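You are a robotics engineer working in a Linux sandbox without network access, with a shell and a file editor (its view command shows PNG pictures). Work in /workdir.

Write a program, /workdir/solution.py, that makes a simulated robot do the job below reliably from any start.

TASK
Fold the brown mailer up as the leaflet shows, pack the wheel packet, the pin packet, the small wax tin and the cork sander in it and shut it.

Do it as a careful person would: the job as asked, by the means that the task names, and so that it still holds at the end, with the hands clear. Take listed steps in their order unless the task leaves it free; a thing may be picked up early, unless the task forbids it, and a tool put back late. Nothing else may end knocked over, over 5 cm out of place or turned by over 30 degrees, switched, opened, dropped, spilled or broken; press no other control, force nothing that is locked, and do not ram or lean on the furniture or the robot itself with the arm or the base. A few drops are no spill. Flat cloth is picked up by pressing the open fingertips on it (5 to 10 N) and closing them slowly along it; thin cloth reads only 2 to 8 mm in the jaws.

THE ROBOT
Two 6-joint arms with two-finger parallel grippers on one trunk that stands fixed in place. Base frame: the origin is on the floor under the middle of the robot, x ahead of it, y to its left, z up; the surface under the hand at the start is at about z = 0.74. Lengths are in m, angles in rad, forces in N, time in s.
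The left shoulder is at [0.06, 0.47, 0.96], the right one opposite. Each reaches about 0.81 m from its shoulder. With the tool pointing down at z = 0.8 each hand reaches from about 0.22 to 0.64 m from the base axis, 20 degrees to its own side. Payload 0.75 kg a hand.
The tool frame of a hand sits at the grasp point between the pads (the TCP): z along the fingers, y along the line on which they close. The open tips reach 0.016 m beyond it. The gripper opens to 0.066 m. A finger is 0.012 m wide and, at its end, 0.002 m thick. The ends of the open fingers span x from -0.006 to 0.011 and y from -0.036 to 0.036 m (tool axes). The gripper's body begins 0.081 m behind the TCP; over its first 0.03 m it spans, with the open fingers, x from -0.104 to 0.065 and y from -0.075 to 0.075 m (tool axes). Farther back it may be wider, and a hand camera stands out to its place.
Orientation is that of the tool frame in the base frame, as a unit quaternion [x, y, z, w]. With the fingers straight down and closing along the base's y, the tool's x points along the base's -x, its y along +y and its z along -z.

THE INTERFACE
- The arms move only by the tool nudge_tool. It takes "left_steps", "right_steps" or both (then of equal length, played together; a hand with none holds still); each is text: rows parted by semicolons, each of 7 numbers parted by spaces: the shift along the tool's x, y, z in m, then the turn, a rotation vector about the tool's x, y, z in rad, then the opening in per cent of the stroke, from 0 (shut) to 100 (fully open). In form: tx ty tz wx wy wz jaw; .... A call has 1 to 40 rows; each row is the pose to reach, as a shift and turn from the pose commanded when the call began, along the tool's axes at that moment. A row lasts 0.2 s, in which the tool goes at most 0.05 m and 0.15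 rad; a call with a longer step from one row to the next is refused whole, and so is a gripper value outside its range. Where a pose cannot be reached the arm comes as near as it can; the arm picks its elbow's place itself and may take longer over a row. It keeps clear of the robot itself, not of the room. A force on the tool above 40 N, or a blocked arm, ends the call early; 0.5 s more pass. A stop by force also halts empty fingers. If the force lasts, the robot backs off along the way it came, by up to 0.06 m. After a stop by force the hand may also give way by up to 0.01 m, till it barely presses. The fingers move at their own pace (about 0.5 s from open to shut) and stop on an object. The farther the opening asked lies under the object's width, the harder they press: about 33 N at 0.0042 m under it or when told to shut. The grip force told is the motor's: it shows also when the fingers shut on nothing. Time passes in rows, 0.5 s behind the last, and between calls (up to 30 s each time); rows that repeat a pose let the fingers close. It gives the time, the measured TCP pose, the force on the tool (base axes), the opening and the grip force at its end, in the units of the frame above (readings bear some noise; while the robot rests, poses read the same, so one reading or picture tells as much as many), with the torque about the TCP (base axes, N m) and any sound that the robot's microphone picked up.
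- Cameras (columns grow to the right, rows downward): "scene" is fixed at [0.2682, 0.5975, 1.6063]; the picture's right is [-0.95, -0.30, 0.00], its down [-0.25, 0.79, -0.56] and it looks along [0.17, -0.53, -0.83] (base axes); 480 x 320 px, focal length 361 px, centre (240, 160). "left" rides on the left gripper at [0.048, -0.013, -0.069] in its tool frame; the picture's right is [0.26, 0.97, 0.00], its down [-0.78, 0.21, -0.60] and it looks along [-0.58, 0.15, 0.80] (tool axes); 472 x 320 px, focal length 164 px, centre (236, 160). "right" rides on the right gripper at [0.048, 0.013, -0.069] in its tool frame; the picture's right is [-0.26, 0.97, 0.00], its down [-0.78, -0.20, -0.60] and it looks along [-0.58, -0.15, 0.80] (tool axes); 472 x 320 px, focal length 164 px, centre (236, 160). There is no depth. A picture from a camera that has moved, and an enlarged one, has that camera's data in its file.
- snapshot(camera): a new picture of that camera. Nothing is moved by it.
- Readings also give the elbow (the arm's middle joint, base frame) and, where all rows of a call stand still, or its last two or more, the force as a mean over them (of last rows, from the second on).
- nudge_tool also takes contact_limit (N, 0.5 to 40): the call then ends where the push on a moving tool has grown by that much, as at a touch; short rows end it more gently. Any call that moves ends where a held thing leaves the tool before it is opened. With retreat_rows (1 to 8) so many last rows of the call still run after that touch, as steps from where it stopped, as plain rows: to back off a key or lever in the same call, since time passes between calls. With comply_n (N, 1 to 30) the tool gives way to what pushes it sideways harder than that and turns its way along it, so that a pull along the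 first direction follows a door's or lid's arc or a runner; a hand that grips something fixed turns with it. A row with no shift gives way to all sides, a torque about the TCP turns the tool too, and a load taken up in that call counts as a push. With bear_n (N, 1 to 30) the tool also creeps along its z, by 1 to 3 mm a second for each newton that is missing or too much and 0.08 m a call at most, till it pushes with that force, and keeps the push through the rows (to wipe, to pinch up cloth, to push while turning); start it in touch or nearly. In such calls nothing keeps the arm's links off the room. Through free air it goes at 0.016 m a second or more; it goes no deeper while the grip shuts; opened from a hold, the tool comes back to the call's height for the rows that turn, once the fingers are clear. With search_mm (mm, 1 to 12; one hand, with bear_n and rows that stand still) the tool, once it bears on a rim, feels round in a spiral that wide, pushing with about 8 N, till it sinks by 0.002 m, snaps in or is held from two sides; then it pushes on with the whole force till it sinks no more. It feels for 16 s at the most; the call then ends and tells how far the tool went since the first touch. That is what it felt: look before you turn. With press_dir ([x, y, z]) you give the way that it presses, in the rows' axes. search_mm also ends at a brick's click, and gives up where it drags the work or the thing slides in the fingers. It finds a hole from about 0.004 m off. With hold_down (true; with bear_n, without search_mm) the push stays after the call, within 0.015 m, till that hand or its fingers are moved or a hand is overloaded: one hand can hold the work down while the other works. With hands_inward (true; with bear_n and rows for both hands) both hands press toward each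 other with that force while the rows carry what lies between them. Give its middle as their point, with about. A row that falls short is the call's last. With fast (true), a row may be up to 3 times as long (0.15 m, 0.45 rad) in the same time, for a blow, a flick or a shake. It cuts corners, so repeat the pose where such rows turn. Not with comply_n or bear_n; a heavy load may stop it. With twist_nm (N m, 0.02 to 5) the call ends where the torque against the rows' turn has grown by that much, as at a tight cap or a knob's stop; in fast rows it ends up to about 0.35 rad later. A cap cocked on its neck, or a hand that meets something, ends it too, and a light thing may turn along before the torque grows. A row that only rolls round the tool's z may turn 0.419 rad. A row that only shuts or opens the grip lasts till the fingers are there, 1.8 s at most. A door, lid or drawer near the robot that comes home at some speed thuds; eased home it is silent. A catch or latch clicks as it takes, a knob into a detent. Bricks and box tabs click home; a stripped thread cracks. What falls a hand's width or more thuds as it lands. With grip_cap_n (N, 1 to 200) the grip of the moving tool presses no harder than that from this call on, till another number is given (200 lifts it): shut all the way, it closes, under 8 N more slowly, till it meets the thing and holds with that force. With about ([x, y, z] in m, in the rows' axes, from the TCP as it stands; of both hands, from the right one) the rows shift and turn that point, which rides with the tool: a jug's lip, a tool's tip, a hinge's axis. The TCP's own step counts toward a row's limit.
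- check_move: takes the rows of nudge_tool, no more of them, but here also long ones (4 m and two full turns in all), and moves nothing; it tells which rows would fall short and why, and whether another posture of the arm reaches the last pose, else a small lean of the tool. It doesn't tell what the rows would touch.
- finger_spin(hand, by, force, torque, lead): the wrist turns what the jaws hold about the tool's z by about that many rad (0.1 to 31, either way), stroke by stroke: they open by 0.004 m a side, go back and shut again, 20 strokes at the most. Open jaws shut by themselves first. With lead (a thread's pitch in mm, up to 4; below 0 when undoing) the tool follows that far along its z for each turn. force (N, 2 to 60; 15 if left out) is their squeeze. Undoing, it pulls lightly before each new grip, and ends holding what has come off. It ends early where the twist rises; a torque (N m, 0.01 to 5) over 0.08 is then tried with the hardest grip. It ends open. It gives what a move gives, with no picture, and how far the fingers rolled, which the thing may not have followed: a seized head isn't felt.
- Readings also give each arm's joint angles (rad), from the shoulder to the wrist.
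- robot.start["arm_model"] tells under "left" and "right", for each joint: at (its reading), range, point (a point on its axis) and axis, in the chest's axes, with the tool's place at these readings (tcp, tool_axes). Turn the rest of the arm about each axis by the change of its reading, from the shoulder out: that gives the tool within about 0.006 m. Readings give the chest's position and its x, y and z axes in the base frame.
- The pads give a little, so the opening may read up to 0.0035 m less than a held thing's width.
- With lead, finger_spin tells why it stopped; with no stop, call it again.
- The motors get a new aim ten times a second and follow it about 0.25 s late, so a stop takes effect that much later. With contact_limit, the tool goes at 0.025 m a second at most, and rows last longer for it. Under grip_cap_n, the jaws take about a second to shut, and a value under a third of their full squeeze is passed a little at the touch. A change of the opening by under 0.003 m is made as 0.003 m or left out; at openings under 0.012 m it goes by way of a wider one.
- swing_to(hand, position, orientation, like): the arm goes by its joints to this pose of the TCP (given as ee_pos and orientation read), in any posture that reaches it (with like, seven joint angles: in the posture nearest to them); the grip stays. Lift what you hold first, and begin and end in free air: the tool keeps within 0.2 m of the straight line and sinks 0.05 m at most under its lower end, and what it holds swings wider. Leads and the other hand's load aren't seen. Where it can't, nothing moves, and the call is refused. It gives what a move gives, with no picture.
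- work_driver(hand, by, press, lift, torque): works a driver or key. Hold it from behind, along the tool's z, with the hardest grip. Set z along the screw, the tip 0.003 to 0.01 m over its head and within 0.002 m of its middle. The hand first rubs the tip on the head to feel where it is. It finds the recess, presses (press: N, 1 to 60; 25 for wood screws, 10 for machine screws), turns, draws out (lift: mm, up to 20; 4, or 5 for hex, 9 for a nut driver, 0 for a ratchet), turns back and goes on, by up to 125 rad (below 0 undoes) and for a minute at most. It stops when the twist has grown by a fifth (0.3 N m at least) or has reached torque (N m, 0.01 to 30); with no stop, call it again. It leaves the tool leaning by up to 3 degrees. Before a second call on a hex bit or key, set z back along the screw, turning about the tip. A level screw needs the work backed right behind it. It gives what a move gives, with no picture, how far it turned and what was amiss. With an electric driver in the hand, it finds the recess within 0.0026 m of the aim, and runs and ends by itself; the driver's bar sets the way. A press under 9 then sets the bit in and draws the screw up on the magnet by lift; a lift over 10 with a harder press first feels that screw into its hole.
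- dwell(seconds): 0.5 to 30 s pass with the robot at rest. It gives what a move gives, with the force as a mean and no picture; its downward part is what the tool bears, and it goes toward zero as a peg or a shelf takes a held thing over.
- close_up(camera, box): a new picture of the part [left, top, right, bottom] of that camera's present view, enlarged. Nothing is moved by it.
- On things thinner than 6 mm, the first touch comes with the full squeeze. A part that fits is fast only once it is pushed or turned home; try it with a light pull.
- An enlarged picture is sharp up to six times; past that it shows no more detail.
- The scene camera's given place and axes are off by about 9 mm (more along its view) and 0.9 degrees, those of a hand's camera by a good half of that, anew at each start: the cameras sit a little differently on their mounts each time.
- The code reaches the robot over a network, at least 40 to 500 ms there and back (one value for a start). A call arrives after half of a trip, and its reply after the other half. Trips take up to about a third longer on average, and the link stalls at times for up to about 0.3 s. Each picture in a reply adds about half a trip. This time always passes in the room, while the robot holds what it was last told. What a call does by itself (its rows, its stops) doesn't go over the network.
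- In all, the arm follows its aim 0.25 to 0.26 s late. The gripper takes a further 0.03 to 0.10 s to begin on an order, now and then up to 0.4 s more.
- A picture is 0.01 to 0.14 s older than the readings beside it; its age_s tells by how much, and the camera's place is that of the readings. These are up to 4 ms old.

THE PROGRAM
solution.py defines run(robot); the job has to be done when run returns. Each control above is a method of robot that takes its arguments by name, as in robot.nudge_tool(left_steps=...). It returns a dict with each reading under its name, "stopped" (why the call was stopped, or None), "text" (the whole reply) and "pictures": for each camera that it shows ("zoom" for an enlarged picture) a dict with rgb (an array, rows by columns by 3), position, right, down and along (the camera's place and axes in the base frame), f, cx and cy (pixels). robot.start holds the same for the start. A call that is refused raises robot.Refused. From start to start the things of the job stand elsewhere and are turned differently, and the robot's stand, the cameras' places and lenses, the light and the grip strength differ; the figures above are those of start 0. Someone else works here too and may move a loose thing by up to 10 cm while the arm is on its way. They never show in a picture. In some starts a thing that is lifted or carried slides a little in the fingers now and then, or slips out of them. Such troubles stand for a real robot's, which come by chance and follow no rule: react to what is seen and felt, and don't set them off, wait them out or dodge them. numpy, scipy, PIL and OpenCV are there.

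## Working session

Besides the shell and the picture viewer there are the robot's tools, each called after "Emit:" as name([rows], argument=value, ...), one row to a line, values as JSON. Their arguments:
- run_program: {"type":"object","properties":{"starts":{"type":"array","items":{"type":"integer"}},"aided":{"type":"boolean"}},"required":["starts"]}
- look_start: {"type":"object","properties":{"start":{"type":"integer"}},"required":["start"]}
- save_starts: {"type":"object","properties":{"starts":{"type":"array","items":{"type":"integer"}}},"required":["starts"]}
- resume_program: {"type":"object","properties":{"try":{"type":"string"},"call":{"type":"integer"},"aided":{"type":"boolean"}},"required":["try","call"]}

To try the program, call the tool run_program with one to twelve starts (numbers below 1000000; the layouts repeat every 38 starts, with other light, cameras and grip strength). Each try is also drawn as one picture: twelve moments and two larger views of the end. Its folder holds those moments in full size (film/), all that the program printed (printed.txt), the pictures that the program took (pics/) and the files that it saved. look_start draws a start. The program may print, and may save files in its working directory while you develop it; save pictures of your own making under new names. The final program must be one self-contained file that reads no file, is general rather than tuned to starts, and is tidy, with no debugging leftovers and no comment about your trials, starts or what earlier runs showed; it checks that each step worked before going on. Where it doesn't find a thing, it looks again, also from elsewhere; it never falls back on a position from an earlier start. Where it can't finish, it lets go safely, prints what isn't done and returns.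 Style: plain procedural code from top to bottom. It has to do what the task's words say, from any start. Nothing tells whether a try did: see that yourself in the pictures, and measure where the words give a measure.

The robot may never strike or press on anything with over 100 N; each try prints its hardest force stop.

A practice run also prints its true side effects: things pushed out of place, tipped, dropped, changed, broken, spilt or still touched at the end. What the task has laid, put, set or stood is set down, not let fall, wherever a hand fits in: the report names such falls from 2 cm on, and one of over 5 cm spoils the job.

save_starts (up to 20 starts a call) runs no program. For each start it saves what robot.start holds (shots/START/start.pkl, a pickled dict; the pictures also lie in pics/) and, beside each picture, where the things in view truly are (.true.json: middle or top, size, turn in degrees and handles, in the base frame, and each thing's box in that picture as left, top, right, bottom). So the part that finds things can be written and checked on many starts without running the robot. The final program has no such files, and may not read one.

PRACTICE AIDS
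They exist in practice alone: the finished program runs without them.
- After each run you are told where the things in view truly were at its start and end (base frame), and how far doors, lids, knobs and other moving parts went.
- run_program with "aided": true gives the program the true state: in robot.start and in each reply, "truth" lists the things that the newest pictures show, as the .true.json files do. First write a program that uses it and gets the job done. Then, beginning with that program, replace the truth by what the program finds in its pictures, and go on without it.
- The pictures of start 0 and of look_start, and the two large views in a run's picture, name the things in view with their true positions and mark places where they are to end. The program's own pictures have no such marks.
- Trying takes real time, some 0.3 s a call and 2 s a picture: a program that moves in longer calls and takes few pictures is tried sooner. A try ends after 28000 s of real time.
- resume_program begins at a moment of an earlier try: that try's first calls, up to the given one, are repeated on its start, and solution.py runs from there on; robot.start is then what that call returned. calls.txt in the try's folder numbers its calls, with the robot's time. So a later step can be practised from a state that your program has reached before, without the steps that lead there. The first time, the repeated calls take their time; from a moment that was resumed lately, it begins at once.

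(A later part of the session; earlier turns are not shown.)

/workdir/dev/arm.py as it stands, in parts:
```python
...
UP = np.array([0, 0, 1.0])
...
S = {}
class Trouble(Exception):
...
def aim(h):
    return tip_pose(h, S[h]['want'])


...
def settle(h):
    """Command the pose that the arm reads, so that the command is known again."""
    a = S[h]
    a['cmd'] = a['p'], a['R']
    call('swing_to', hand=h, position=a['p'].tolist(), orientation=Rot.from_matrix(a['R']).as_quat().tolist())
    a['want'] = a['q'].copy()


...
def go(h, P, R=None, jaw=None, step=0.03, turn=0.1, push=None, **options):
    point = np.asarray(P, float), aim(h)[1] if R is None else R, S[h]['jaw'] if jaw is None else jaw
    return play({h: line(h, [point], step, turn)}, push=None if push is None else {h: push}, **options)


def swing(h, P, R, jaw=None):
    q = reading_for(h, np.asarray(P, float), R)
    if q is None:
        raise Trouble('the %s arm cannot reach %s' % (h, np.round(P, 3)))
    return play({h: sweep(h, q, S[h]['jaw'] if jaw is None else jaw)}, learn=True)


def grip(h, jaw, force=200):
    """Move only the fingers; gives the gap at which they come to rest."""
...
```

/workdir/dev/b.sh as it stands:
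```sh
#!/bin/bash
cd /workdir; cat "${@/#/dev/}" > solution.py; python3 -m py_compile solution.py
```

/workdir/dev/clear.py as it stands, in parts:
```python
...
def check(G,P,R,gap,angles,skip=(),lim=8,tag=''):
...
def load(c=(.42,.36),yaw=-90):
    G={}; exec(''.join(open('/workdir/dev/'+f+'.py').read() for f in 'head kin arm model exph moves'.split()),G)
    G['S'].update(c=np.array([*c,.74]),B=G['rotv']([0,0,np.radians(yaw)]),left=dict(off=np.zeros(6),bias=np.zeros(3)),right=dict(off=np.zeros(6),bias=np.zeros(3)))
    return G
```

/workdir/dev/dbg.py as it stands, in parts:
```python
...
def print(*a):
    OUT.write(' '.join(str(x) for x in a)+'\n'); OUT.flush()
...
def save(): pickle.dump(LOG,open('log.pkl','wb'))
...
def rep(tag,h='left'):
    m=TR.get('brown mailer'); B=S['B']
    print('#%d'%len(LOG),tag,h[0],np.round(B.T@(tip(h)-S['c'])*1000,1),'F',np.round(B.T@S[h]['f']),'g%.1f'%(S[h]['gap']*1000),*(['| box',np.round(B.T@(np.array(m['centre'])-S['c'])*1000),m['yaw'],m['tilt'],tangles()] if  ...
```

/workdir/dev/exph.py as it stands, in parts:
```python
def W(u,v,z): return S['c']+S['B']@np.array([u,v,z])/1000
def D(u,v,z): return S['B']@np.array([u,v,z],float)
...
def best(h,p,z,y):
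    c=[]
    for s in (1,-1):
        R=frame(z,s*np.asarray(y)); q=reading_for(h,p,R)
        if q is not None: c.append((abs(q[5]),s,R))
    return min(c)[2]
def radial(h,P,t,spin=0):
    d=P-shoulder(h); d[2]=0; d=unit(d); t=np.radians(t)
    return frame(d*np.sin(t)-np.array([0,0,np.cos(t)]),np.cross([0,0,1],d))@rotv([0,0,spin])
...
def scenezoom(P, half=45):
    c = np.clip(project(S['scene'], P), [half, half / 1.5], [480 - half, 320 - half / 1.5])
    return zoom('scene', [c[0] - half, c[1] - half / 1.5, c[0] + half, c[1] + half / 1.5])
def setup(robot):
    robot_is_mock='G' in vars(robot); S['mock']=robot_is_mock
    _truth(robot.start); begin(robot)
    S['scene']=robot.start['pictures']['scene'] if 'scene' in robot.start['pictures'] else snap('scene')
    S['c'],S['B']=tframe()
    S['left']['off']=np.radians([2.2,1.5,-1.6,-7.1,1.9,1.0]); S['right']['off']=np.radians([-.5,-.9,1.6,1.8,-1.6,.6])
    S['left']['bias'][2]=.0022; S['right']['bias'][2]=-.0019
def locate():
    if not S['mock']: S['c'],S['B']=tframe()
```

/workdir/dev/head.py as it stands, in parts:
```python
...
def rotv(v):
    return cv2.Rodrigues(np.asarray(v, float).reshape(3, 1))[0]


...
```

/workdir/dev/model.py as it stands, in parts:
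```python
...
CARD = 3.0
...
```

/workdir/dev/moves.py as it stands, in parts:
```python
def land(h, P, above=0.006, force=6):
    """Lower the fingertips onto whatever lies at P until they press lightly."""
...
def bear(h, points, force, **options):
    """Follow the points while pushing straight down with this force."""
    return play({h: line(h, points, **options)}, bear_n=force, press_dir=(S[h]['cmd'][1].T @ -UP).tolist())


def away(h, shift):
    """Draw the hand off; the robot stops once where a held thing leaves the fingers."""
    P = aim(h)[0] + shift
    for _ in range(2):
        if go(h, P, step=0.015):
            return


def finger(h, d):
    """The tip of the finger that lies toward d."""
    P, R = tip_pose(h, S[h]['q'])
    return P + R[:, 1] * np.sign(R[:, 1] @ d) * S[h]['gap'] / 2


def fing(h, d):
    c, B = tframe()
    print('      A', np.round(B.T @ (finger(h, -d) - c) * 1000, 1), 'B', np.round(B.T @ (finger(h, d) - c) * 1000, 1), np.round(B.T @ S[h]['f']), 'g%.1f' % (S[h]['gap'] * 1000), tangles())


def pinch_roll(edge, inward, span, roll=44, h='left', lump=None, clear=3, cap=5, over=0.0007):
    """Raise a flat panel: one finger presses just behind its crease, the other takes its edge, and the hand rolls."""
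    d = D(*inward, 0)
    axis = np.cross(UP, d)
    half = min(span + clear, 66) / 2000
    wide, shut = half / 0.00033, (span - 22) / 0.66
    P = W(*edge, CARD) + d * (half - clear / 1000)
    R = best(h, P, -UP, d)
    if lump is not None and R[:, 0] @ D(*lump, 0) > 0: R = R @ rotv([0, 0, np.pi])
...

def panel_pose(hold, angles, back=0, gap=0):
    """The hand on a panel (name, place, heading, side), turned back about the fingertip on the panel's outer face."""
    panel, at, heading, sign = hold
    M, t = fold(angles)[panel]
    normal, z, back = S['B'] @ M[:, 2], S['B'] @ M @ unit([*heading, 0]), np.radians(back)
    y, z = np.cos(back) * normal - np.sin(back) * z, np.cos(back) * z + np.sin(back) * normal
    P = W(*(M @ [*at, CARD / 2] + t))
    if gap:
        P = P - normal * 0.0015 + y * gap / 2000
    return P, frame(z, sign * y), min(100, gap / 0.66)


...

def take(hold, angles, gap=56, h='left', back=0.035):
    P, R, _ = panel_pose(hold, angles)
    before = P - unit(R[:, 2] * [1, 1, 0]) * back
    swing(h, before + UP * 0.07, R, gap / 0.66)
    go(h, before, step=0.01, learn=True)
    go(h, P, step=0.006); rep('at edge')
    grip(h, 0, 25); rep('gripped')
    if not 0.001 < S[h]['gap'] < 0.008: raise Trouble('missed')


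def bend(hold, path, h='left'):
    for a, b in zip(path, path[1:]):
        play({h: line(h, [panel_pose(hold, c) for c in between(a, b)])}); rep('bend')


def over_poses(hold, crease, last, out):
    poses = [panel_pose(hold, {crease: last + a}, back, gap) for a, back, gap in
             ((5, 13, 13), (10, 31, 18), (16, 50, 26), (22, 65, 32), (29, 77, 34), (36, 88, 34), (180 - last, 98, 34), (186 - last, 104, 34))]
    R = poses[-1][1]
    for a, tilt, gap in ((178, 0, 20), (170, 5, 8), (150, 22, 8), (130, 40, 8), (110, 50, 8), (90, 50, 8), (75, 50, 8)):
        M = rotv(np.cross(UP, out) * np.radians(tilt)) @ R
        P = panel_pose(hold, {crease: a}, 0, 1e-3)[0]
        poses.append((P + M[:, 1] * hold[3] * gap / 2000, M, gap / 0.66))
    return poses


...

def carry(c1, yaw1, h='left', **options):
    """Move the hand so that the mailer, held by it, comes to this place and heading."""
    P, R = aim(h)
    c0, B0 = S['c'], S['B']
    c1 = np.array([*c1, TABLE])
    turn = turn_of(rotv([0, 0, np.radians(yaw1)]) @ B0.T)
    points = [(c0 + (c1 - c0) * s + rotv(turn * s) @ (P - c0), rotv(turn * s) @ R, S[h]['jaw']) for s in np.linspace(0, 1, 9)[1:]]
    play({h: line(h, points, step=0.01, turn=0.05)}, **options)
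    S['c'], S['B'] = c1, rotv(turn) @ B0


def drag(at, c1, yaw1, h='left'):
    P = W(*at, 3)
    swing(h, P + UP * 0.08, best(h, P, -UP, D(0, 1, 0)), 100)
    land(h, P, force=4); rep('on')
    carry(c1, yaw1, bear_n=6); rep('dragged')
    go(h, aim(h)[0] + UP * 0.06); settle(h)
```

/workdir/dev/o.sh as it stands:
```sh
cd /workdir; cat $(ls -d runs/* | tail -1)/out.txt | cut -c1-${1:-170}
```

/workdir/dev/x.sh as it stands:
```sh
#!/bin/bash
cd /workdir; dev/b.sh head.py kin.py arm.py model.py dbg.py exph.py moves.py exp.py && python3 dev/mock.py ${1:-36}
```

Emit:
run_program(starts=[36], aided=true)

```text
start 36: the program ran to its end; ended at 134 s after 76 calls; force stops 0; side effects: none; picture: runs/036_start36/film.png
truly, at the start (base frame, m): brown mailer middle [0.33, 0.13, 0.741], turned -84.0 degrees; wheel packet middle [0.423, -0.206, 0.765], turned -6.0 degrees; brown mailer inside top [0.334, 0.13, 0.743], turned -84.0 degrees; pin packet middle [0.421, -0.278, 0.765], turned 7.0 degrees; small wax tin middle [0.329, -0.206, 0.765], turned -90.0 degrees; cork sander middle [0.329, -0.278, 0.765], turned -12.0 degrees; goods board middle [0.375, -0.24, 0.748], turned -90.0 degrees; brown mailer right outer wall middle [0.343, 0.008, 0.741], turned to -0.0 degrees (shut 90.0, open 0.0); brown mailer right back ear middle [0.426, 0.024, 0.741], turned to 0.0 degrees (shut 90.0, open 0.0); brown mailer back wall middle [0.416, 0.139, 0.741], turned to -0.0 degrees (shut 90.0, open 0.0); brown mailer right wall top middle [0.346, -0.024, 0.741], turned to 0.0 degrees (shut 90.0, open 0.0); brown mailer right front ear middle [0.258, 0.007, 0.741], turned to -0.0 degrees (shut 90.0, open 0.0); brown mailer front wall middle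 [0.246, 0.121, 0.741], turned to 0.0 degrees (shut 90.0, open 0.0); brown mailer right inner wall middle [0.35, -0.056, 0.741], turned to 0.0 degrees (shut 90.0, open 0.0); brown mailer right lid wing middle [0.51, 0.045, 0.741], turned to 0.0 degrees (shut 90.0, open 0.0); brown mailer lid middle [0.499, 0.147, 0.741], turned to -0.0 degrees (shut 90.0, open 0.0)
truly, at the end (base frame, m): brown mailer middle [0.369, 0.325, 0.741], turned -94.0 degrees; wheel packet middle [0.423, -0.206, 0.765], turned -6.0 degrees; brown mailer inside top [0.373, 0.325, 0.743], turned -94.0 degrees; pin packet middle [0.421, -0.278, 0.765], turned 7.0 degrees; small wax tin middle [0.329, -0.206, 0.765], turned -90.0 degrees; cork sander middle [0.329, -0.278, 0.765], turned -12.0 degrees; brown mailer left back ear middle [0.435, 0.436, 0.769], turned to 2.7 degrees (shut 90.0, open 0.0); brown mailer left lid wing middle [0.444, 0.424, 0.855], turned to 0.7 degrees (shut 90.0, open 0.0); brown mailer left inner wall middle [0.381, 0.511, 0.743], turned to 1.2 degrees (shut 90.0, open 0.0); brown mailer left wall top middle [0.379, 0.48, 0.742], turned to 0.2 degrees (shut 90.0, open 0.0); brown mailer left outer wall middle [0.377, 0.447, 0.742], turned to 0.6 degrees (shut 90.0, open 0.0); brown mailer left front ear middle [0.292, 0.445, 0.742], turned to 1.3 degrees (shut 90.0, open 0.0); brown mailer lid middle [0.437, 0.321, 0.854], turned to 0.9 degrees (shut 90.0, open 0.0); brown mailer back wall middle [0.429, 0.321, 0.77], turned to 83.5 degrees (shut 90.0, open 0.0); goods board middle [0.375, -0.24, 0.748], turned -90.0 degrees; brown mailer tuck flap middle [0.445, 0.32, 0.934], turned to 0.0 degrees (shut 90.0, open 0.0)
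truly, parts that move: brown mailer right outer wall turns from 90 (shut) to 0 (open) degrees: -0 at the start, -0 to -0 on the way, -0 at the end; brown mailer right back ear turns from 90 (shut) to 0 (open) degrees: 0 at the start, 0 to 0 on the way, 0 at the end; brown mailer back wall turns from 90 (shut) to 0 (open) degrees: -0 at the start, -0.1 to 148.8 on the way, 83.5 at the end; brown mailer right wall top turns from 90 (shut) to 0 (open) degrees: 0 at the start, 0 to 0 on the way, 0 at the end; brown mailer right front ear turns from 90 (shut) to 0 (open) degrees: -0 at the start, -0 to -0 on the way, -0 at the end; brown mailer front wall turns from 90 (shut) to 0 (open) degrees: 0 at the start, 0 to 1.2 on the way, 0.6 at the end; brown mailer right inner wall turns from 90 (shut) to 0 (open) degrees: 0 at the start, 0 to 0 on the way, 0 at the end; brown mailer right lid wing turns from 90 (shut) to 0 (open) degrees: 0 at the start, 0 to 0 on the way, 0 at the end
```

```bash
cd /workdir; dev/o.sh 150
```

```text
#12 on l [-186.8   -0.2    2.8] F [-4. -5.  9.] g65.9 | box [0. 0. 2.] -84.0 0 
#13 dragged l [-177.9    8.8    3.4] F [ 8.  3. 12.] g65.9 | box [16.  1.  2.] -83.0 0 
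      A [-144.4   80.6   -0.5] B [-82.8  81.    1.5] [-3. -5. 14.] g61.6 
      A [-132.6   80.6   32. ] B [-92.8  80.6   2.5] [-4. -2. 13.] g49.6 earBL=39
#33 off l [-96.3  80.6  59.8] F [1. 1. 2.] g37.4 | box [7. 3. 2.] -82.0 0 earBL=15
      A [-141.    79.1   -1.1] B [-83.7  79.4   1.6] [-3. -5. 14.] g57.3 earBL=15
      A [-130.3   77.    29.9] B [-92.5  77.8   2.3] [-3. -3. 14.] g46.8 earBL=55
#52 off l [-99.2  80.2  56.7] F [1. 1. 1.] g37.7 | box [14.  3. 23.] -82.0 8 earBL=48
#55 at edge l [-106.2   94.1   22.5] F [ 1.  7. -5.] g55.7 | box [-1. -1.  1.] -81.0 0 earBL=24
#57 gripped l [-105.9   93.7   22.5] F [ 0.  4. -0.] g2.0 | box [ 8. -3.  2.] -82.0 0 earBL=50
#59 carried l [-106.5   92.9   20.2] F [ 3. -9.  3.] g2.0 | box [ 8. -3.  2.] -90.0 0 earBL=50
#60 bend l [-111.3   81.8   34.3] F [-1.  7. -1.] g2.5 | box [ 9. -4.  3.] -90.0 2 back=23 earBL=35
#61 bend l [-114.    74.8   37. ] F [-1.  6. -3.] g3.4 | box [ 9. -7.  4.] -91.0 2 back=39 earBL=19
#62 bend l [-113.8   67.    35.4] F [-1.  4.  2.] g3.6 | box [  8. -13.   2.] -93.0 0 back=60 earBL=6
#63 bend l [-115.3   57.7   40.1] F [-1.  3.  0.] g2.7 | box [ 6. -9.  2.] -94.0 0 back=84 earBL=2 front=1
#64 bend l [-115.9   41.7   35.4] F [-3.  3. -2.] g2.0 | box [ 6. -5.  1.] -96.0 0 back=123 earBL=-5 front=1
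#65 bend l [-114.4   39.1   34.4] F [-3.  4. -1.] g2.0 | box [ 6. -5.  2.] -96.0 0 back=137 earBL=-18 front=1
#66 bend l [-113.2   38.3   36.4] F [-3.  5.  1.] g2.7 | box [ 6. -6.  2.] -95.0 0 back=141 earBL=-27 front=1
#67 bend l [-112.7   35.6   35.9] F [-3.  6.  4.] g5.0 | box [ 6. -8.  1.] -95.0 0 back=146 earBL=-30 front=1
#69 bend l [-113.2   34.7   34.3] F [-4.  5. 17.] g7.0 | box [ 6. -8.  2.] -96.0 0 back=149 earBL=-29 front=1 lid=1
#71 bend l [-114.    35.8   31. ] F [ 2. -3.  2.] g2.0 | box [-15. -45.   2.] -117.0 1 back=134 earBL=-3 earFL=1 front=1 lid=1
#72 bend l [-116.2   50.    40.9] F [ 2. -3. 12.] g2.9 | box [  1. -18.  40.] -106.0 14 back=118 earBL=3 earFL=1 front=1 innerL=3 lid=1 topL=12
#73 bend l [-115.2   62.9   43.6] F [ 2. -2. 10.] g2.2 | box [12. -0. 40.] -96.0 15 back=94 earBL=4 earFL=1 front=1 innerL=2 lid=1 outerL=2 topL=11
#76 off l [-156.3   57.1   68.6] F [ 2. -2. -4.] g26.0 | box [ 5. -1.  1.] -94.0 0 back=84 earBL=3 earFL=1 innerL=1 lid=1
```

```bash
cd /workdir
cat > /tmp/c.py <<'E'
import sys; sys.path.insert(0,'/workdir/dev')
from clear import *
psi=np.radians(float(sys.argv[1]))
for wall,ear,sv,oth,c,yaw in(('back','earBL',1,{},(.37,.33),-90),('front','earFL',-1,{'back':85,'earBL':0},(.42,.32),-100)):
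  G=load(c,yaw)
  for sign in(1,-1):
    hold=(ear,(-104,sv*98),(np.cos(psi),-sv*np.sin(psi)),sign)
    if G['panel_pose'](hold,{wall:90})[1][2,0]<0: continue
    print(wall,sign)
    for a,e in((0,50),(15,45),(30,35),(50,20),(70,5),(90,0),(110,-5),(130,-20),(145,-25),(150,-25),(155,-25),(160,-25),(160,-30)):
        A={wall:a,ear:e,**oth}; P,R,_=G['panel_pose'](hold,A); check(G,P,R,3,A,skip=[ear],tag=(a,e),lim=12)
E
python3 /tmp/c.py 40 | grep -v '\]$';python3 /tmp/c.py 30 | grep -v '\]$'
```

```text
back 1
(0, 50) q [-0.1  1.1  1.   0.4  1.9  2.7] f+/table 11 f+/back 9 f-/table 7 f-/back 10 rail/table 8 wrist/x 0.652
(15, 45) q [-0.2  0.9  1.3  0.5  1.6  2.4] f+/back 10 f-/back 10 wrist/x 0.616
(30, 35) q [-0.2  0.8  1.5  0.6  1.4  2.1] f+/back 10 f-/back 10 f-/wingL 11 cam/wingL 8
(50, 20) q [-0.3  0.7  1.7  0.7  1.3  1.6] f+/back 10 f-/back 10 f-/wingL 9 cam/wingL 4
(70, 5) q [-0.3  0.7  1.7  0.8  1.3  1.1] f+/back 10 f+/wingL 10 f-/back 11 f-/wingL 8 cam/wingL 2
(90, 0) q [-0.3  0.6  1.9  0.9  1.2  0.6] f+/back 11 f+/wingL 9 f-/back 11 f-/wingL 9 cam/wingL 2
(110, -5) q [-0.4  0.6  2.1  1.1  1.1  0.1] f+/back 11 f+/wingL 8 f-/back 10 f-/wingL 10 cam/wingL 5
(130, -20) q [-0.4  0.5  2.2  1.1  1.  -0.4] f+/back 10 f+/wingL 9 f-/back 10
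(145, -25) q [-0.4  0.5  2.3  1.4  0.9 -0.9] f+/back 10 f+/wingL 10 f-/back 10
(150, -25) q [-0.4  0.5  2.4  1.5  0.9 -1.1] f+/back 10 f+/wingL 10 f-/back 10
(155, -25) q [-0.4  0.6  2.4  1.6  1.  -1.3] f+/back 10 f+/wingL 10 f-/back 10 rail/innerL 9
(160, -25) q [-0.5  0.6  2.4  1.7  1.  -1.4] f+/back 10 f+/wingL 10 f-/back 10 rail/table 4 rail/innerL 1
(160, -30) q [-0.4  0.6  2.4  1.6  0.9 -1.4] f+/back 10 f+/wingL 10 f-/back 10 rail/innerL 10
front -1
(0, 50) q [-0.5  0.6  2.6  1.8  1.  -2.3] f+/table 7 f+/front 10 f-/table 11 f-/front 9 rail/table 8 wrist/platform 21
(15, 45) q [-0.4  0.4  2.5  1.5  0.8 -1.7] f+/front 10 f-/front 10
(30, 35) q [-0.4  0.4  2.4  1.2  0.9 -1.1] f+/front 10 f-/front 10
(50, 20) q [-0.4  0.5  2.2  1.   1.  -0.5] f+/front 10 f-/front 10
(70, 5) q [-0.4  0.5  2.2  0.9  1.1  0. ] f+/front 11 f-/front 10
(90, 0) q [-0.3  0.6  2.   0.8  1.2  0.5] f+/front 11 f-/front 11
(110, -5) q [-0.3  0.7  1.8  0.7  1.4  1. ] f+/front 10 f-/front 11
(130, -20) q [-0.2  0.7  1.8  0.6  1.4  1.4] f+/front 10 f-/front 10
(145, -25) q [-0.2  0.8  1.6  0.5  1.5  1.8] f+/front 10 f-/front 10 cam/wingL 9
(150, -25) q [-0.2  0.8  1.5  0.5  1.6  1.8] f+/front 10 f-/front 10 cam/wingL 9
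(155, -25) q [-0.2  0.9  1.5  0.5  1.6  1.9] f+/front 10 f-/front 10 rail/innerL 9
(160, -25) q [-0.2  1.   1.4  0.5  1.7  2. ] f+/front 10 f-/front 10 rail/table 4 rail/innerL 1 cam/earBL 10 wrist/x 0.604
(160, -30) q [-0.2  0.9  1.4  0.5  1.6  2. ] f+/front 10 f-/front 10 rail/innerL 10
back 1
(0, 50) q [-0.2  1.   1.2  0.5  1.6  2.6] f+/table 11 f+/back 10 f-/table 8 f-/back 10 wrist/x 0.619
(15, 45) q [-0.2  0.8  1.5  0.6  1.4  2.4] f+/back 10 f-/back 11
(30, 35) q [-0.3  0.8  1.6  0.7  1.3  2. ] f+/back 10 f-/back 11
(50, 20) q [-0.3  0.8  1.7  0.9  1.3  1.4] f+/back 11 f-/back 11
(70, 5) q [-0.4  0.8  1.7  0.9  1.4  1. ] f+/back 11 f-/back 11 lump/table -0
(90, 0) q [-0.4  0.7  1.9  1.   1.3  0.5] f+/back 11 f-/back 11 lump/table 2
(110, -5) q [-0.4  0.7  2.   1.1  1.2  0.1] f+/back 11 f-/back 11 lump/table -0
(130, -20) q [-0.4  0.6  2.1  1.   1.1 -0.4] f+/back 11 f-/back 11
(145, -25) q [-0.4  0.6  2.2  1.2  1.1 -0.7] f+/back 11 f-/back 11
(150, -25) q [-0.4  0.6  2.2  1.2  1.  -0.9] f+/back 11 f-/back 11 rail/innerL 11
(155, -25) q [-0.5  0.6  2.3  1.3  1.  -1.1] f+/back 11 f-/back 11 rail/table 8 rail/innerL 5
(160, -25) q [-0.5  0.6  2.3  1.4  1.1 -1.2] f+/back 11 f-/back 11 rail/table 2 rail/innerL 0
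(160, -30) q [-0.4  0.6  2.3  1.4  1.  -1.2] f+/back 11 f-/back 11 rail/innerL 9
front -1
(0, 50) q [-0.5  0.5  2.6  1.6  0.8 -2. ] f+/table 8 f+/front 10 f-/table 11 f-/front 10
(15, 45) q [-0.4  0.4  2.4  1.2  0.8 -1.4] f+/front 11 f-/front 10
(30, 35) q [-0.4  0.5  2.3  1.   1.  -0.9] f+/front 11 f-/front 10
(50, 20) q [-0.4  0.6  2.1  0.9  1.2 -0.4] f+/front 11 f-/front 11
(70, 5) q [-0.4  0.7  2.   0.9  1.3 -0. ] f+/front 11 f-/front 11 lump/table -0
(90, 0) q [-0.4  0.7  1.9  0.8  1.4  0.4] f+/front 11 f-/front 11 lump/table 2
(110, -5) q [-0.3  0.8  1.8  0.8  1.4  0.9] f+/front 11 f-/front 11 lump/table -0
(130, -20) q [-0.3  0.7  1.8  0.8  1.4  1.3] f+/front 11 f-/front 11
(145, -25) q [-0.3  0.8  1.7  0.7  1.4  1.7] f+/front 11 f-/front 11
(150, -25) q [-0.3  0.8  1.6  0.7  1.5  1.8] f+/front 11 f-/front 11 rail/innerL 11
(155, -25) q [-0.2  0.9  1.6  0.6  1.5  1.8] f+/front 11 f-/front 11 rail/table 8 rail/innerL 5
(160, -25) q [-0.2  0.9  1.5  0.6  1.6  1.9] f+/front 11 f-/front 11 rail/table 2 rail/innerL 0
(160, -30) q [-0.2  0.9  1.6  0.6  1.5  2. ] f+/front 11 f-/front 11 rail/innerL 9
```

```bash
cd /workdir/dev; sed -i 's/grip(h, 0, 25); rep/grip(h, 0); rep/; s/clear=3, cap=5,/clear=3, cap=3,/' moves.py; cat > exp.py <<'E'
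def lift(e,d,span,c=3):
    n=0
    for _ in range(4):
        n+=pinch_roll(e,d,span+3*n,roll=38,clear=c); locate()
        if n==2: break
def pic(): scenezoom(W(0,0,30),70)
def wall(name,ear,sv,place=None):
    lift((-141.8,sv*80),(1,0),59)
    hold=(ear,(-110,sv*96),(.82,-sv*.57),sv*1)
    if panel_pose(hold,{name:90})[1][2,0]<0: hold=hold[:3]+(-hold[3],)
    take(hold,{ear:50}); locate()
    if place: carry(*place); rep('carried')
    bend(hold,[{ear:50},{name:30,ear:35},{name:50,ear:20},{name:70,ear:5},{name:90},{name:125,ear:-10},{name:140,ear:-20},{name:150,ear:-24},{name:157,ear:-25}]); pic()
    bend(hold,[{name:157,ear:-25},{name:135,ear:-15},{name:100}])
    grip('left',30); P,R=aim('left'); go('left',P-R[:,2]*.06); rep('off'); locate(); pic()
def run(robot):
    setup(robot)
    try:
        swing('right',np.array([.35,-.35,.9]),radial('right',np.array([.35,-.35,.9]),0))
        drag((-186,0),(.31,.22),-80); locate()
        wall('back','earBL',1,((.37,.33),-90))
        drag((-186,0),(.44,.31),-105); locate()
        wall('front','earFL',-1)
        go('left',aim('left')[0]+UP*.1); rep('up')
    finally:
        save()
E
./x.sh
```

```text
ok 36 136 calls 229 s
```

Emit:
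run_program(starts=[36], aided=true)

```text
start 36: the program crashed; ended at 364 s after 199 calls; force stops 0; side effects: none; picture: runs/037_start36/film.png
truly, at the start (base frame, m): brown mailer middle [0.33, 0.13, 0.741], turned -84.0 degrees; wheel packet middle [0.423, -0.206, 0.765], turned -6.0 degrees; brown mailer inside top [0.334, 0.13, 0.743], turned -84.0 degrees; pin packet middle [0.421, -0.278, 0.765], turned 7.0 degrees; small wax tin middle [0.329, -0.206, 0.765], turned -90.0 degrees; cork sander middle [0.329, -0.278, 0.765], turned -12.0 degrees; goods board middle [0.375, -0.24, 0.748], turned -90.0 degrees; brown mailer right outer wall middle [0.343, 0.008, 0.741], turned to -0.0 degrees (shut 90.0, open 0.0); brown mailer right back ear middle [0.426, 0.024, 0.741], turned to 0.0 degrees (shut 90.0, open 0.0); brown mailer back wall middle [0.416, 0.139, 0.741], turned to -0.0 degrees (shut 90.0, open 0.0); brown mailer right wall top middle [0.346, -0.024, 0.741], turned to 0.0 degrees (shut 90.0, open 0.0); brown mailer right front ear middle [0.258, 0.007, 0.741], turned to -0.0 degrees (shut 90.0, open 0.0); brown mailer front wall middle [0.246, 0.121, 0.741], turned to 0.0 degrees (shut 90.0, open 0.0); brown mailer right inner wall middle [0.35, -0.056, 0.741], turned to 0.0 degrees (shut 90.0, open 0.0); brown mailer right lid wing middle [0.51, 0.045, 0.741], turned to 0.0 degrees (shut 90.0, open 0.0); brown mailer lid middle [0.499, 0.147, 0.741], turned to -0.0 degrees (shut 90.0, open 0.0)
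truly, at the end (base frame, m): brown mailer middle [0.428, 0.345, 0.742], turned -117.0 degrees; wheel packet middle [0.423, -0.206, 0.765], turned -6.0 degrees; brown mailer inside top [0.431, 0.343, 0.743], turned -117.0 degrees; pin packet middle [0.421, -0.278, 0.765], turned 7.0 degrees; small wax tin middle [0.329, -0.206, 0.765], turned -90.0 degrees; cork sander middle [0.329, -0.278, 0.765], turned -12.0 degrees; brown mailer left front ear middle [0.404, 0.486, 0.742], turned to -0.0 degrees (shut 90.0, open 0.0); brown mailer left outer wall middle [0.483, 0.455, 0.742], turned to 0.0 degrees (shut 90.0, open 0.0); brown mailer left wall top middle [0.497, 0.484, 0.742], turned to -0.1 degrees (shut 90.0, open 0.0); brown mailer front wall middle [0.351, 0.383, 0.742], turned to -0.1 degrees (shut 90.0, open 0.0); brown mailer left inner wall middle [0.511, 0.512, 0.742], turned to 0.1 degrees (shut 90.0, open 0.0); brown mailer left back ear middle [0.554, 0.409, 0.749], turned to 17.7 degrees (shut 90.0, open 0.0); goods board middle [0.375, -0.24, 0.748], turned -90.0 degrees; brown mailer back wall middle [0.504, 0.307, 0.742], turned to 0.0 degrees (shut 90.0, open 0.0); brown mailer right front ear middle [0.301, 0.28, 0.742], turned to 0.7 degrees (shut 90.0, open 0.0); brown mailer right outer wall middle [0.373, 0.236, 0.742], turned to -0.0 degrees (shut 90.0, open 0.0)
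truly, parts that move: brown mailer right outer wall turns from 90 (shut) to 0 (open) degrees: -0 at the start, -0 to 0.1 on the way, -0 at the end; brown mailer right back ear turns from 90 (shut) to 0 (open) degrees: 0 at the start, 0 to 0 on the way, 0 at the end; brown mailer back wall turns from 90 (shut) to 0 (open) degrees: -0 at the start, -0.5 to 6.9 on the way, 0 at the end; brown mailer right wall top turns from 90 (shut) to 0 (open) degrees: 0 at the start, 0 to 0 on the way, 0 at the end; brown mailer right front ear turns from 90 (shut) to 0 (open) degrees: -0 at the start, -0 to 0.8 on the way, 0.7 at the end; brown mailer front wall turns from 90 (shut) to 0 (open) degrees: 0 at the start, -0.1 to 1.2 on the way, -0.1 at the end; brown mailer right inner wall turns from 90 (shut) to 0 (open) degrees: 0 at the start, 0 to 0 on the way, 0 at the end; brown mailer right lid wing turns from 90 (shut) to 0 (open) degrees: 0 at the start, 0 to 0 on the way, 0 at the end
Traceback (most recent call last):
  File "solution.py", line 527, in run
    wall('front','earFL',-1)
    ~~~~^^^^^^^^^^^^^^^^^^^^
  File "solution.py", line 515, in wall
    take(hold,{ear:50}); locate()
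    ~~~~^^^^^^^^^^^^^^^
  File "solution.py", line 462, in take
    if not 0.001 < S[h]['gap'] < 0.008: raise Trouble('missed')
                                        ^^^^^^^^^^^^^^^^^^^^^^^
<run_path>.Trouble: missed
```

```bash
cd /workdir; dev/o.sh 150
```

```text
#12 on l [-186.     0.4    2.8] F [-0. -1.  7.] g65.9 | box [0. 0. 2.] -84.0 0 
#13 dragged l [-177.4    9.7    3.6] F [ 7.  4. 11.] g65.7 | box [14.  1.  2.] -83.0 0 
      A [-144.6   80.4   -0.1] B [-83.7  80.8   1.5] [-5. -8. 17.] g60.9 
      A [-113.1   79.7   24.2] B [-84.   80.2   2.3] [ 1. -1. 14.] g36.5 
#35 off l [-101.    79.3   57.7] F [ 1. -0.  3.] g37.4 | box [-8.  2.  1.] -83.0 0 
      A [-143.9   82.2   -0.8] B [-81.7  82.5   1.6] [-5. -7. 16.] g62.2 
      A [-111.3   81.4   23.5] B [-82.4  81.8   2. ] [ 2. -4. 16.] g36.0 earBL=2
#54 off l [-100.7   79.7   54.7] F [ 1. -1.  2.] g37.1 | box [-9. -1.  1.] -83.0 0 earBL=2
      A [-143.7   80.1   -1.2] B [-83.   80.3   1.6] [-4. -8. 16.] g60.8 earBL=1
      A [-112.4   79.8   23.4] B [-84.2  80.2   2.1] [ 2. -3. 14.] g35.3 earBL=4
#72 off l [-100.2   78.1   56.8] F [0. 1. 2.] g36.3 | box [-8.  1.  2.] -83.0 0 earBL=4
      A [-144.2   78.2   -0.6] B [-83.4  78.8   1.7] [0. 0. 9.] g60.8 earBL=4
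      A [-131.3   77.5   34.2] B [-89.1  78.1   2.2] [-2. -3. 14.] g52.9 earBL=46
move cut short: stopped in row 3 (left hand): the held thing left the tool; the commanded pose is now the measured one
#90 off l [-95.8  81.4  76.1] F [-0. -0.  1.] g36.4 | box [3. 4. 2.] -84.0 0 earBL=18
#93 at edge l [-105.2  101.5   19.9] F [-1.  7. -1.] g56.4 | box [ 1. -0.  2.] -84.0 0 earBL=18
#95 gripped l [-100.5   99.3   21.7] F [1. 6. 1.] g2.1 | box [18. -3.  2.] -83.0 0 earBL=47
#96 carried l [-114.9  101.4   19. ] F [ 3. -9.  8.] g2.2 | box [ 3. -1.  4.] -90.0 1 earBL=45 lid=1
#97 bend l [-106.9   86.5   31.8] F [-2.  6. -3.] g3.2 | box [ 20. -10.   7.] -88.0 4 back=7 earBL=28
#98 bend l [-108.6   78.2   37.2] F [-2.  5. -3.] g4.3 | box [ 17. -25.  15.] -91.0 8 back=6 earBL=9
move cut short: stopped in row 4 (left hand): the held thing left the tool; the commanded pose is now the measured one
#99 bend l [-109.3   70.6   35.7] F [0. 2. 1.] g0.0 | box [ 23. -47.   2.] -92.0 0 earBL=18
#100 bend l [-112.2   60.6   47.5] F [-3.  5. -3.] g0.0 | box [ 23. -47.   2.] -92.0 0 earBL=18
#101 bend l [-111.4   41.5   41.9] F [-2.  4. -4.] g0.0 | box [ 23. -47.   2.] -92.0 0 earBL=18 front=1
#102 bend l [-110.4   35.4   38.1] F [-4.  3. -4.] g0.0 | box [ 23. -47.   2.] -92.0 0 earBL=18 front=1
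#103 bend l [-111.2   31.2   31.6] F [-2.  3. -3.] g0.0 | box [ 23. -47.   2.] -92.0 0 earBL=18 front=1
#104 bend l [-108.8   27.6   29. ] F [-1.  2.  1.] g0.0 | box [ 23. -47.   2.] -92.0 0 earBL=18 front=1
#106 bend l [-108.9   37.    37.2] F [ 2. -4.  2.] g0.0 | box [ 23. -47.   2.] -92.0 0 earBL=18 front=1
#107 bend l [-110.6   53.9   44.7] F [ 2. -4.  1.] g0.0 | box [ 23. -47.   2.] -92.0 0 earBL=18
#109 off l [-160.2   48.7   81.3] F [ 1. -2. -3.] g20.0 | box [ 23. -47.   2.] -92.0 0 earBL=18
#119 on l [-186.     0.5    1.5] F [-1.  1. 10.] g65.9 | box [0. 0. 2.] -92.0 0 earBL=18 front=1
#120 dragged l [-188.2    1.9   -0.7] F [ 2. -8.  7.] g65.9 | box [  2. -39.   2.] -114.0 0 earBL=18 front=1
      A [-131.1  -81.5    0.3] B [-82.1 -80.7   0.6] [ 4. -2. 22.] g49.0 earBL=18 earFR=1
      A [-109.7  -77.9   23.7] B [-82.2 -77.2   2.1] [ 3. -4. 17.] g35.0 earBL=18 earFR=1
#139 off l [-98.9 -77.8  57.2] F [-0. -1.  2.] g36.5 | box [-12.   1.   2.] -115.0 0 earBL=18 earFR=1
      A [-130.7  -79.9    0.4] B [-82.3 -80.    0.5] [ 5. -4. 19.] g48.4 earBL=18 earFR=1
      A [-108.2  -78.9   23.3] B [-81.1 -78.2   2.1] [ 2. -1. 18.] g34.4 earBL=18 earFR=1
#156 off l [-98.9 -78.   55.9] F [-0. -1.  2.] g36.3 | box [-14.   4.   2.] -115.0 0 earBL=18 earFR=1
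      A [-147.  -78.   -2.] B [-86.1 -78.1   0.4] [ 0. -1. 15.] g60.9 earBL=18
      A [-114.   -77.9   24.3] B [-85.3 -76.7   1.8] [ 0.  3. 15.] g36.5 earBL=18
#176 off l [-99.4 -79.8  53.5] F [ 1. -0.  1.] g38.1 | box [-7. -2.  2.] -116.0 0 earBL=18
      A [-131.9  -80.9    0.4] B [-82.8 -80.3   0.6] [ 5. -5. 16.] g49.1 earBL=18
      A [-111.1  -77.9   24.2] B [-82.4 -77.1   1.8] [ 0.  5. 14.] g36.4 earBL=18
#195 off l [-99.2 -79.2  54.2] F [0. 1. 2.] g37.9 | box [-11.   2.   2.] -116.0 0 earBL=18
#198 at edge l [-109.6  -94.7   19.3] F [-5.  0.  0.] g55.6 | box [6. 8. 2.] -117.0 0 earBL=18
#199 gripped l [-107.9  -95.    18.4] F [-3.  1. -2.] g0.0 | box [7. 8. 2.] -117.0 0 earBL=18
```

```bash
cd /workdir
python3 - <<'E'
import json,numpy as np,cv2
for st in range(38):
    th={}
    for c in ['scene','left','right']:
        for t in json.load(open(f'/workdir/shots/{st}/pics/000_{c}.true.json'))['things']: th[t['name']]=t
    m=th['brown mailer']; b=th.get('goods board')
    a=np.radians(b['yaw']); R=np.array([[np.cos(a),-np.sin(a)],[np.sin(a),np.cos(a)]])
    C=np.array([[x,y] for x,y in((-1,-1),(1,-1),(1,1),(-1,1))])*np.array(b['size'][:2])/2@R.T+b['centre'][:2]
    i=np.argsort(-C[:,1])[:2]
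    print(st,np.round(m['centre'][:2],2),int(m['yaw']),'| board',np.round(b['centre'][:2],2),'top corners',np.round(C[i[0]],2),np.round(C[i[1]],2))
E
```

```text
0 [0.33 0.18] -122 | board [ 0.41 -0.14] top corners [ 0.48 -0.04] [ 0.3 -0.1]
1 [0.31 0.21] -89 | board [ 0.34 -0.08] top corners [0.43 0.  ] [ 0.24 -0.02]
2 [0.26 0.29] -111 | board [ 0.35 -0.1 ] top corners [0.3  0.01] [ 0.45 -0.03]
3 [0.34 0.14] -102 | board [ 0.42 -0.21] top corners [ 0.43 -0.09] [ 0.31 -0.18]
4 [0.31 0.19] -65 | board [ 0.37 -0.21] top corners [ 0.31 -0.11] [ 0.46 -0.13]
5 [0.37 0.11] -123 | board [ 0.42 -0.18] top corners [ 0.33 -0.1 ] [ 0.52 -0.11]
6 [0.37 0.28] -81 | board [ 0.39 -0.11] top corners [0.42 0.  ] [ 0.28 -0.05]
7 [0.47 0.29] -88 | board [ 0.48 -0.04] top corners [0.38 0.03] [0.57 0.03]
8 [0.44 0.24] -92 | board [ 0.46 -0.11] top corners [0.48 0.01] [ 0.35 -0.07]Traceback (most recent call last):
  File "<stdin>", line 7, in <module>
TypeError: 'NoneType' object is not subscriptable
```

```bash
cd /workdir; python3 - <<'E'
import json,numpy as np,cv2
rows=[]
for st in range(38):
    th={}
    for c in ['scene','left','right']:
        for t in json.load(open(f'/workdir/shots/{st}/pics/000_{c}.true.json'))['things']: th[t['name']]=t
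    m=th['brown mailer']; b=th.get('goods board')
    if not b: print(st,'none'); continue
    a=np.radians(b['yaw']); R=np.array([[np.cos(a),-np.sin(a)],[np.sin(a),np.cos(a)]])
    C=np.array([[x,y] for x,y in((-1,-1),(1,-1),(1,1),(-1,1))])*np.array(b['size'][:2])/2@R.T+b['centre'][:2]
    i=np.argsort(-C[:,1])[0]
    rows.append((round(C[i][1],3),round(C[i][0],2),st,np.round(m['centre'][:2],2).tolist(),int(m['yaw'])))
for r in sorted(rows)[::-1][:14]: print(r)
print(np.percentile([r[0] for r in rows],[0,25,50,75,100]))
E
```

```text
9 none
13 none
17 none
23 none
37 none
(np.float64(0.068), np.float64(0.38), 12, [0.33, 0.33], -108)
(np.float64(0.052), np.float64(0.39), 35, [0.4, 0.26], -61)
(np.float64(0.035), np.float64(0.38), 7, [0.47, 0.29], -88)
(np.float64(0.03), np.float64(0.56), 26, [0.45, 0.26], -56)
(np.float64(0.027), np.float64(0.51), 15, [0.37, 0.31], -96)
(np.float64(0.018), np.float64(0.48), 34, [0.29, 0.22], -97)
(np.float64(0.011), np.float64(0.3), 2, [0.26, 0.29], -111)
(np.float64(0.01), np.float64(0.48), 8, [0.44, 0.24], -92)
(np.float64(0.01), np.float64(0.35), 31, [0.35, 0.29], -70)
(np.float64(0.004), np.float64(0.42), 6, [0.37, 0.28], -81)
(np.float64(0.001), np.float64(0.43), 1, [0.31, 0.21], -89)
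(np.float64(-0.015), np.float64(0.28), 27, [0.35, 0.22], -76)
(np.float64(-0.017), np.float64(0.53), 16, [0.34, 0.22], -107)
(np.float64(-0.017), np.float64(0.31), 11, [0.31, 0.22], -97)
[-0.165 -0.088 -0.039  0.01   0.068]
```

```bash
cd /workdir/dev; python3 - <<'E'
s=open('moves.py').read()
a=s.index("def pinch_roll("); b=s.index("def panel_pose(")
s=s[:a]+'''def pinch_roll(edge, inward, roll, cap, h='left', clear=6):
    """Raise a flat panel: one finger presses behind its crease, the other takes its edge, and the hand rolls."""
    d = D(*inward, 0)
    axis = np.cross(UP, d)
    pivot = W(*edge, CARD) + d * (0.066 - clear / 1000)
    R = best(h, pivot, -UP, d)

    def pose(a, jaw=100):
        M = rotv(axis * np.radians(a))
        return pivot - M @ d * 0.033, M @ R, jaw

    def heights(a, force=12):
        bear(h, [pose(a)] * 3, force)
        return finger(h, -d)[2], finger(h, d)[2]

    P0, R0, _ = pose(-5)
    swing(h, P0 + UP * 0.08, R0, 100)
    grip(h, 100, cap)
    land(h, P0 + UP * 0.003, force=4)
    pivot = pivot + aim(h)[0] - P0
    table, a = heights(-5)[0], 0.5
    A, card = heights(a)
    B = card
    print('   step %.1f' % ((card - table) * 1000))
    held = card - table > 0.0015 or S['mock']
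    if held:
        for _ in range(4):
            miss = (A - table) - (B - card) - 0.0007
            if abs(miss) < 0.00025:
                break
            a -= 0.8 * np.degrees(miss / 0.066)
            A, B = heights(a, 14)
        held = grip(h, 56, cap) > 0.042 or S['mock']; fing(h, d)
    if held:
        bear(h, [pose(a + (roll - a) * (k / 36) ** 1.6, 56) for k in range(1, 37)], 11); fing(h, d)
        held = S[h]['gap'] > 0.042 or S['mock']
    away(h, UP * 0.05 + d * 0.01); settle(h); rep('off')
    return held


'''+s[b:]
a=s.index("def over_poses("); b=s.index("def carry(")
s=s[:a]+'''def let_go(gap=24, h='left', back=0.05):
    grip(h, gap / 0.66)
    P, R = aim(h)
    away(h, -R[:, 2] * back); rep('off')


'''+s[b:]
s=s.replace("def take(hold, angles, gap=56,","def take(hold, angles, gap=44,")
open('moves.py','w').write(s)
E
cat > exp.py <<'E'
def lift(e,d):
    n=0
    for _ in range(5):
        n+=pinch_roll(e,d,(34,40)[n],(5,3)[n]); locate()
        if n==2: return
    raise Trouble('flat')
def pic(): scenezoom(W(0,0,30),70)
def wall(name,ear,sv,place=None):
    lift((-141.8,sv*80),(1,0))
    hold=(ear,(-118,sv*82),(1,0),1)
    if panel_pose(hold,{ear:90})[1][:,0]@D(0,sv,0)<0: hold=hold[:3]+(-1,)
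    take(hold,{ear:42},40)
    if place: carry(*place); rep('carried')
    bend(hold,[{ear:42},{ear:108},{ear:56}]); let_go(); locate()
    hold=(ear,(-112,sv*92),(.82,-sv*.57),1)
    if panel_pose(hold,{name:90})[1][2,0]<0: hold=hold[:3]+(-1,)
    take(hold,{ear:52},36)
    bend(hold,[{ear:52},{name:30,ear:35},{name:50,ear:20},{name:70,ear:5},{name:90},{name:125,ear:-10},{name:140,ear:-20},{name:150,ear:-24},{name:157,ear:-25}]); pic()
    bend(hold,[{name:157,ear:-25},{name:135,ear:-15},{name:100}])
    let_go(); locate(); pic()
def run(robot):
    setup(robot)
    try:
        swing('right',np.array([.35,-.35,.9]),radial('right',np.array([.35,-.35,.9]),0))
        drag((-186,0),(.31,.22),-80); locate()
        wall('back','earBL',1,((.37,.33),-90))
        drag((-186,0),(.44,.31),-100); locate()
        wall('front','earFL',-1)
        go('left',aim('left')[0]+UP*.1); rep('up')
    finally:
        save()
E
./x.sh
```

```text
call 58 left {'limit', 'jump'} [0.443 0.404 0.782] [ 0.27  0.5   1.88 -0.26  0.86 -2.58]
call 59 left {'limit', 'jump'} [0.464 0.451 0.788] [-0.26  0.55  1.92  0.86  0.92  2.38]
ok 36 155 calls 267 s
```

```bash
cd /workdir/dev; python3 - <<'E'
s=open('exp.py').read()
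s=s.replace("if panel_pose(hold,{ear:90})[1][:,0]@D(0,sv,0)<0: hold=hold[:3]+(-1,)","if panel_pose(hold,{ear:90})[1][:,0]@D(0,-1,0)<0: hold=hold[:3]+(-1,)")
open('exp.py','w').write(s)
E
./x.sh
```

```text
ok 36 155 calls 270 s
```

Emit:
run_program(starts=[36], aided=true)

```text
start 36: the program ran to its end; ended at 299 s after 168 calls; force stops 0; side effects: none; picture: runs/038_start36/film.png
truly, at the start (base frame, m): brown mailer middle [0.33, 0.13, 0.741], turned -84.0 degrees; wheel packet middle [0.423, -0.206, 0.765], turned -6.0 degrees; brown mailer inside top [0.334, 0.13, 0.743], turned -84.0 degrees; pin packet middle [0.421, -0.278, 0.765], turned 7.0 degrees; small wax tin middle [0.329, -0.206, 0.765], turned -90.0 degrees; cork sander middle [0.329, -0.278, 0.765], turned -12.0 degrees; goods board middle [0.375, -0.24, 0.748], turned -90.0 degrees; brown mailer right outer wall middle [0.343, 0.008, 0.741], turned to -0.0 degrees (shut 90.0, open 0.0); brown mailer right back ear middle [0.426, 0.024, 0.741], turned to 0.0 degrees (shut 90.0, open 0.0); brown mailer back wall middle [0.416, 0.139, 0.741], turned to -0.0 degrees (shut 90.0, open 0.0); brown mailer right wall top middle [0.346, -0.024, 0.741], turned to 0.0 degrees (shut 90.0, open 0.0); brown mailer right front ear middle [0.258, 0.007, 0.741], turned to -0.0 degrees (shut 90.0, open 0.0); brown mailer front wall middle [0.246, 0.121, 0.741], turned to 0.0 degrees (shut 90.0, open 0.0); brown mailer right inner wall middle [0.35, -0.056, 0.741], turned to 0.0 degrees (shut 90.0, open 0.0); brown mailer right lid wing middle [0.51, 0.045, 0.741], turned to 0.0 degrees (shut 90.0, open 0.0); brown mailer lid middle [0.499, 0.147, 0.741], turned to -0.0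 degrees (shut 90.0, open 0.0)
truly, at the end (base frame, m): brown mailer middle [0.421, 0.301, 0.742], turned -100.0 degrees; wheel packet middle [0.423, -0.206, 0.765], turned -6.0 degrees; brown mailer inside top [0.424, 0.3, 0.743], turned -100.0 degrees; pin packet middle [0.421, -0.278, 0.765], turned 7.0 degrees; small wax tin middle [0.329, -0.206, 0.765], turned -90.0 degrees; cork sander middle [0.329, -0.278, 0.765], turned -12.0 degrees; brown mailer left front ear middle [0.384, 0.424, 0.769], turned to 7.0 degrees (shut 90.0, open 0.0); brown mailer left lid wing middle [0.539, 0.385, 0.846], turned to 0.1 degrees (shut 90.0, open 0.0); brown mailer left wall top middle [0.448, 0.453, 0.742], turned to 0.8 degrees (shut 90.0, open 0.0); brown mailer left inner wall middle [0.454, 0.485, 0.743], turned to 0.6 degrees (shut 90.0, open 0.0); brown mailer left outer wall middle [0.442, 0.422, 0.742], turned to 0.6 degrees (shut 90.0, open 0.0); brown mailer left back ear middle [0.503, 0.402, 0.769], turned to 9.6 degrees (shut 90.0, open 0.0); goods board middle [0.375, -0.24, 0.748], turned -90.0 degrees; brown mailer front wall middle [0.36, 0.312, 0.77], turned to 79.9 degrees (shut 90.0, open 0.0); brown mailer lid middle [0.52, 0.283, 0.845], turned to -0.5 degrees (shut 90.0, open 0.0); brown mailer tuck flap middle [0.551, 0.277, 0.919], turned to -0.0 degrees (shut 90.0, open 0.0)
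truly, parts that move: brown mailer right outer wall turns from 90 (shut) to 0 (open) degrees: -0 at the start, -0 to -0 on the way, -0 at the end; brown mailer right back ear turns from 90 (shut) to 0 (open) degrees: 0 at the start, 0 to 0 on the way, 0 at the end; brown mailer back wall turns from 90 (shut) to 0 (open) degrees: -0 at the start, -0.6 to 144.3 on the way, 67.1 at the end; brown mailer right wall top turns from 90 (shut) to 0 (open) degrees: 0 at the start, 0 to 0 on the way, 0 at the end; brown mailer right front ear turns from 90 (shut) to 0 (open) degrees: -0 at the start, -0 to 0.7 on the way, 0.7 at the end; brown mailer front wall turns from 90 (shut) to 0 (open) degrees: 0 at the start, -0.3 to 145.1 on the way, 79.9 at the end; brown mailer right inner wall turns from 90 (shut) to 0 (open) degrees: 0 at the start, 0 to 0 on the way, 0 at the end; brown mailer right lid wing turns from 90 (shut) to 0 (open) degrees: 0 at the start, 0 to 0 on the way, 0 at the end
```

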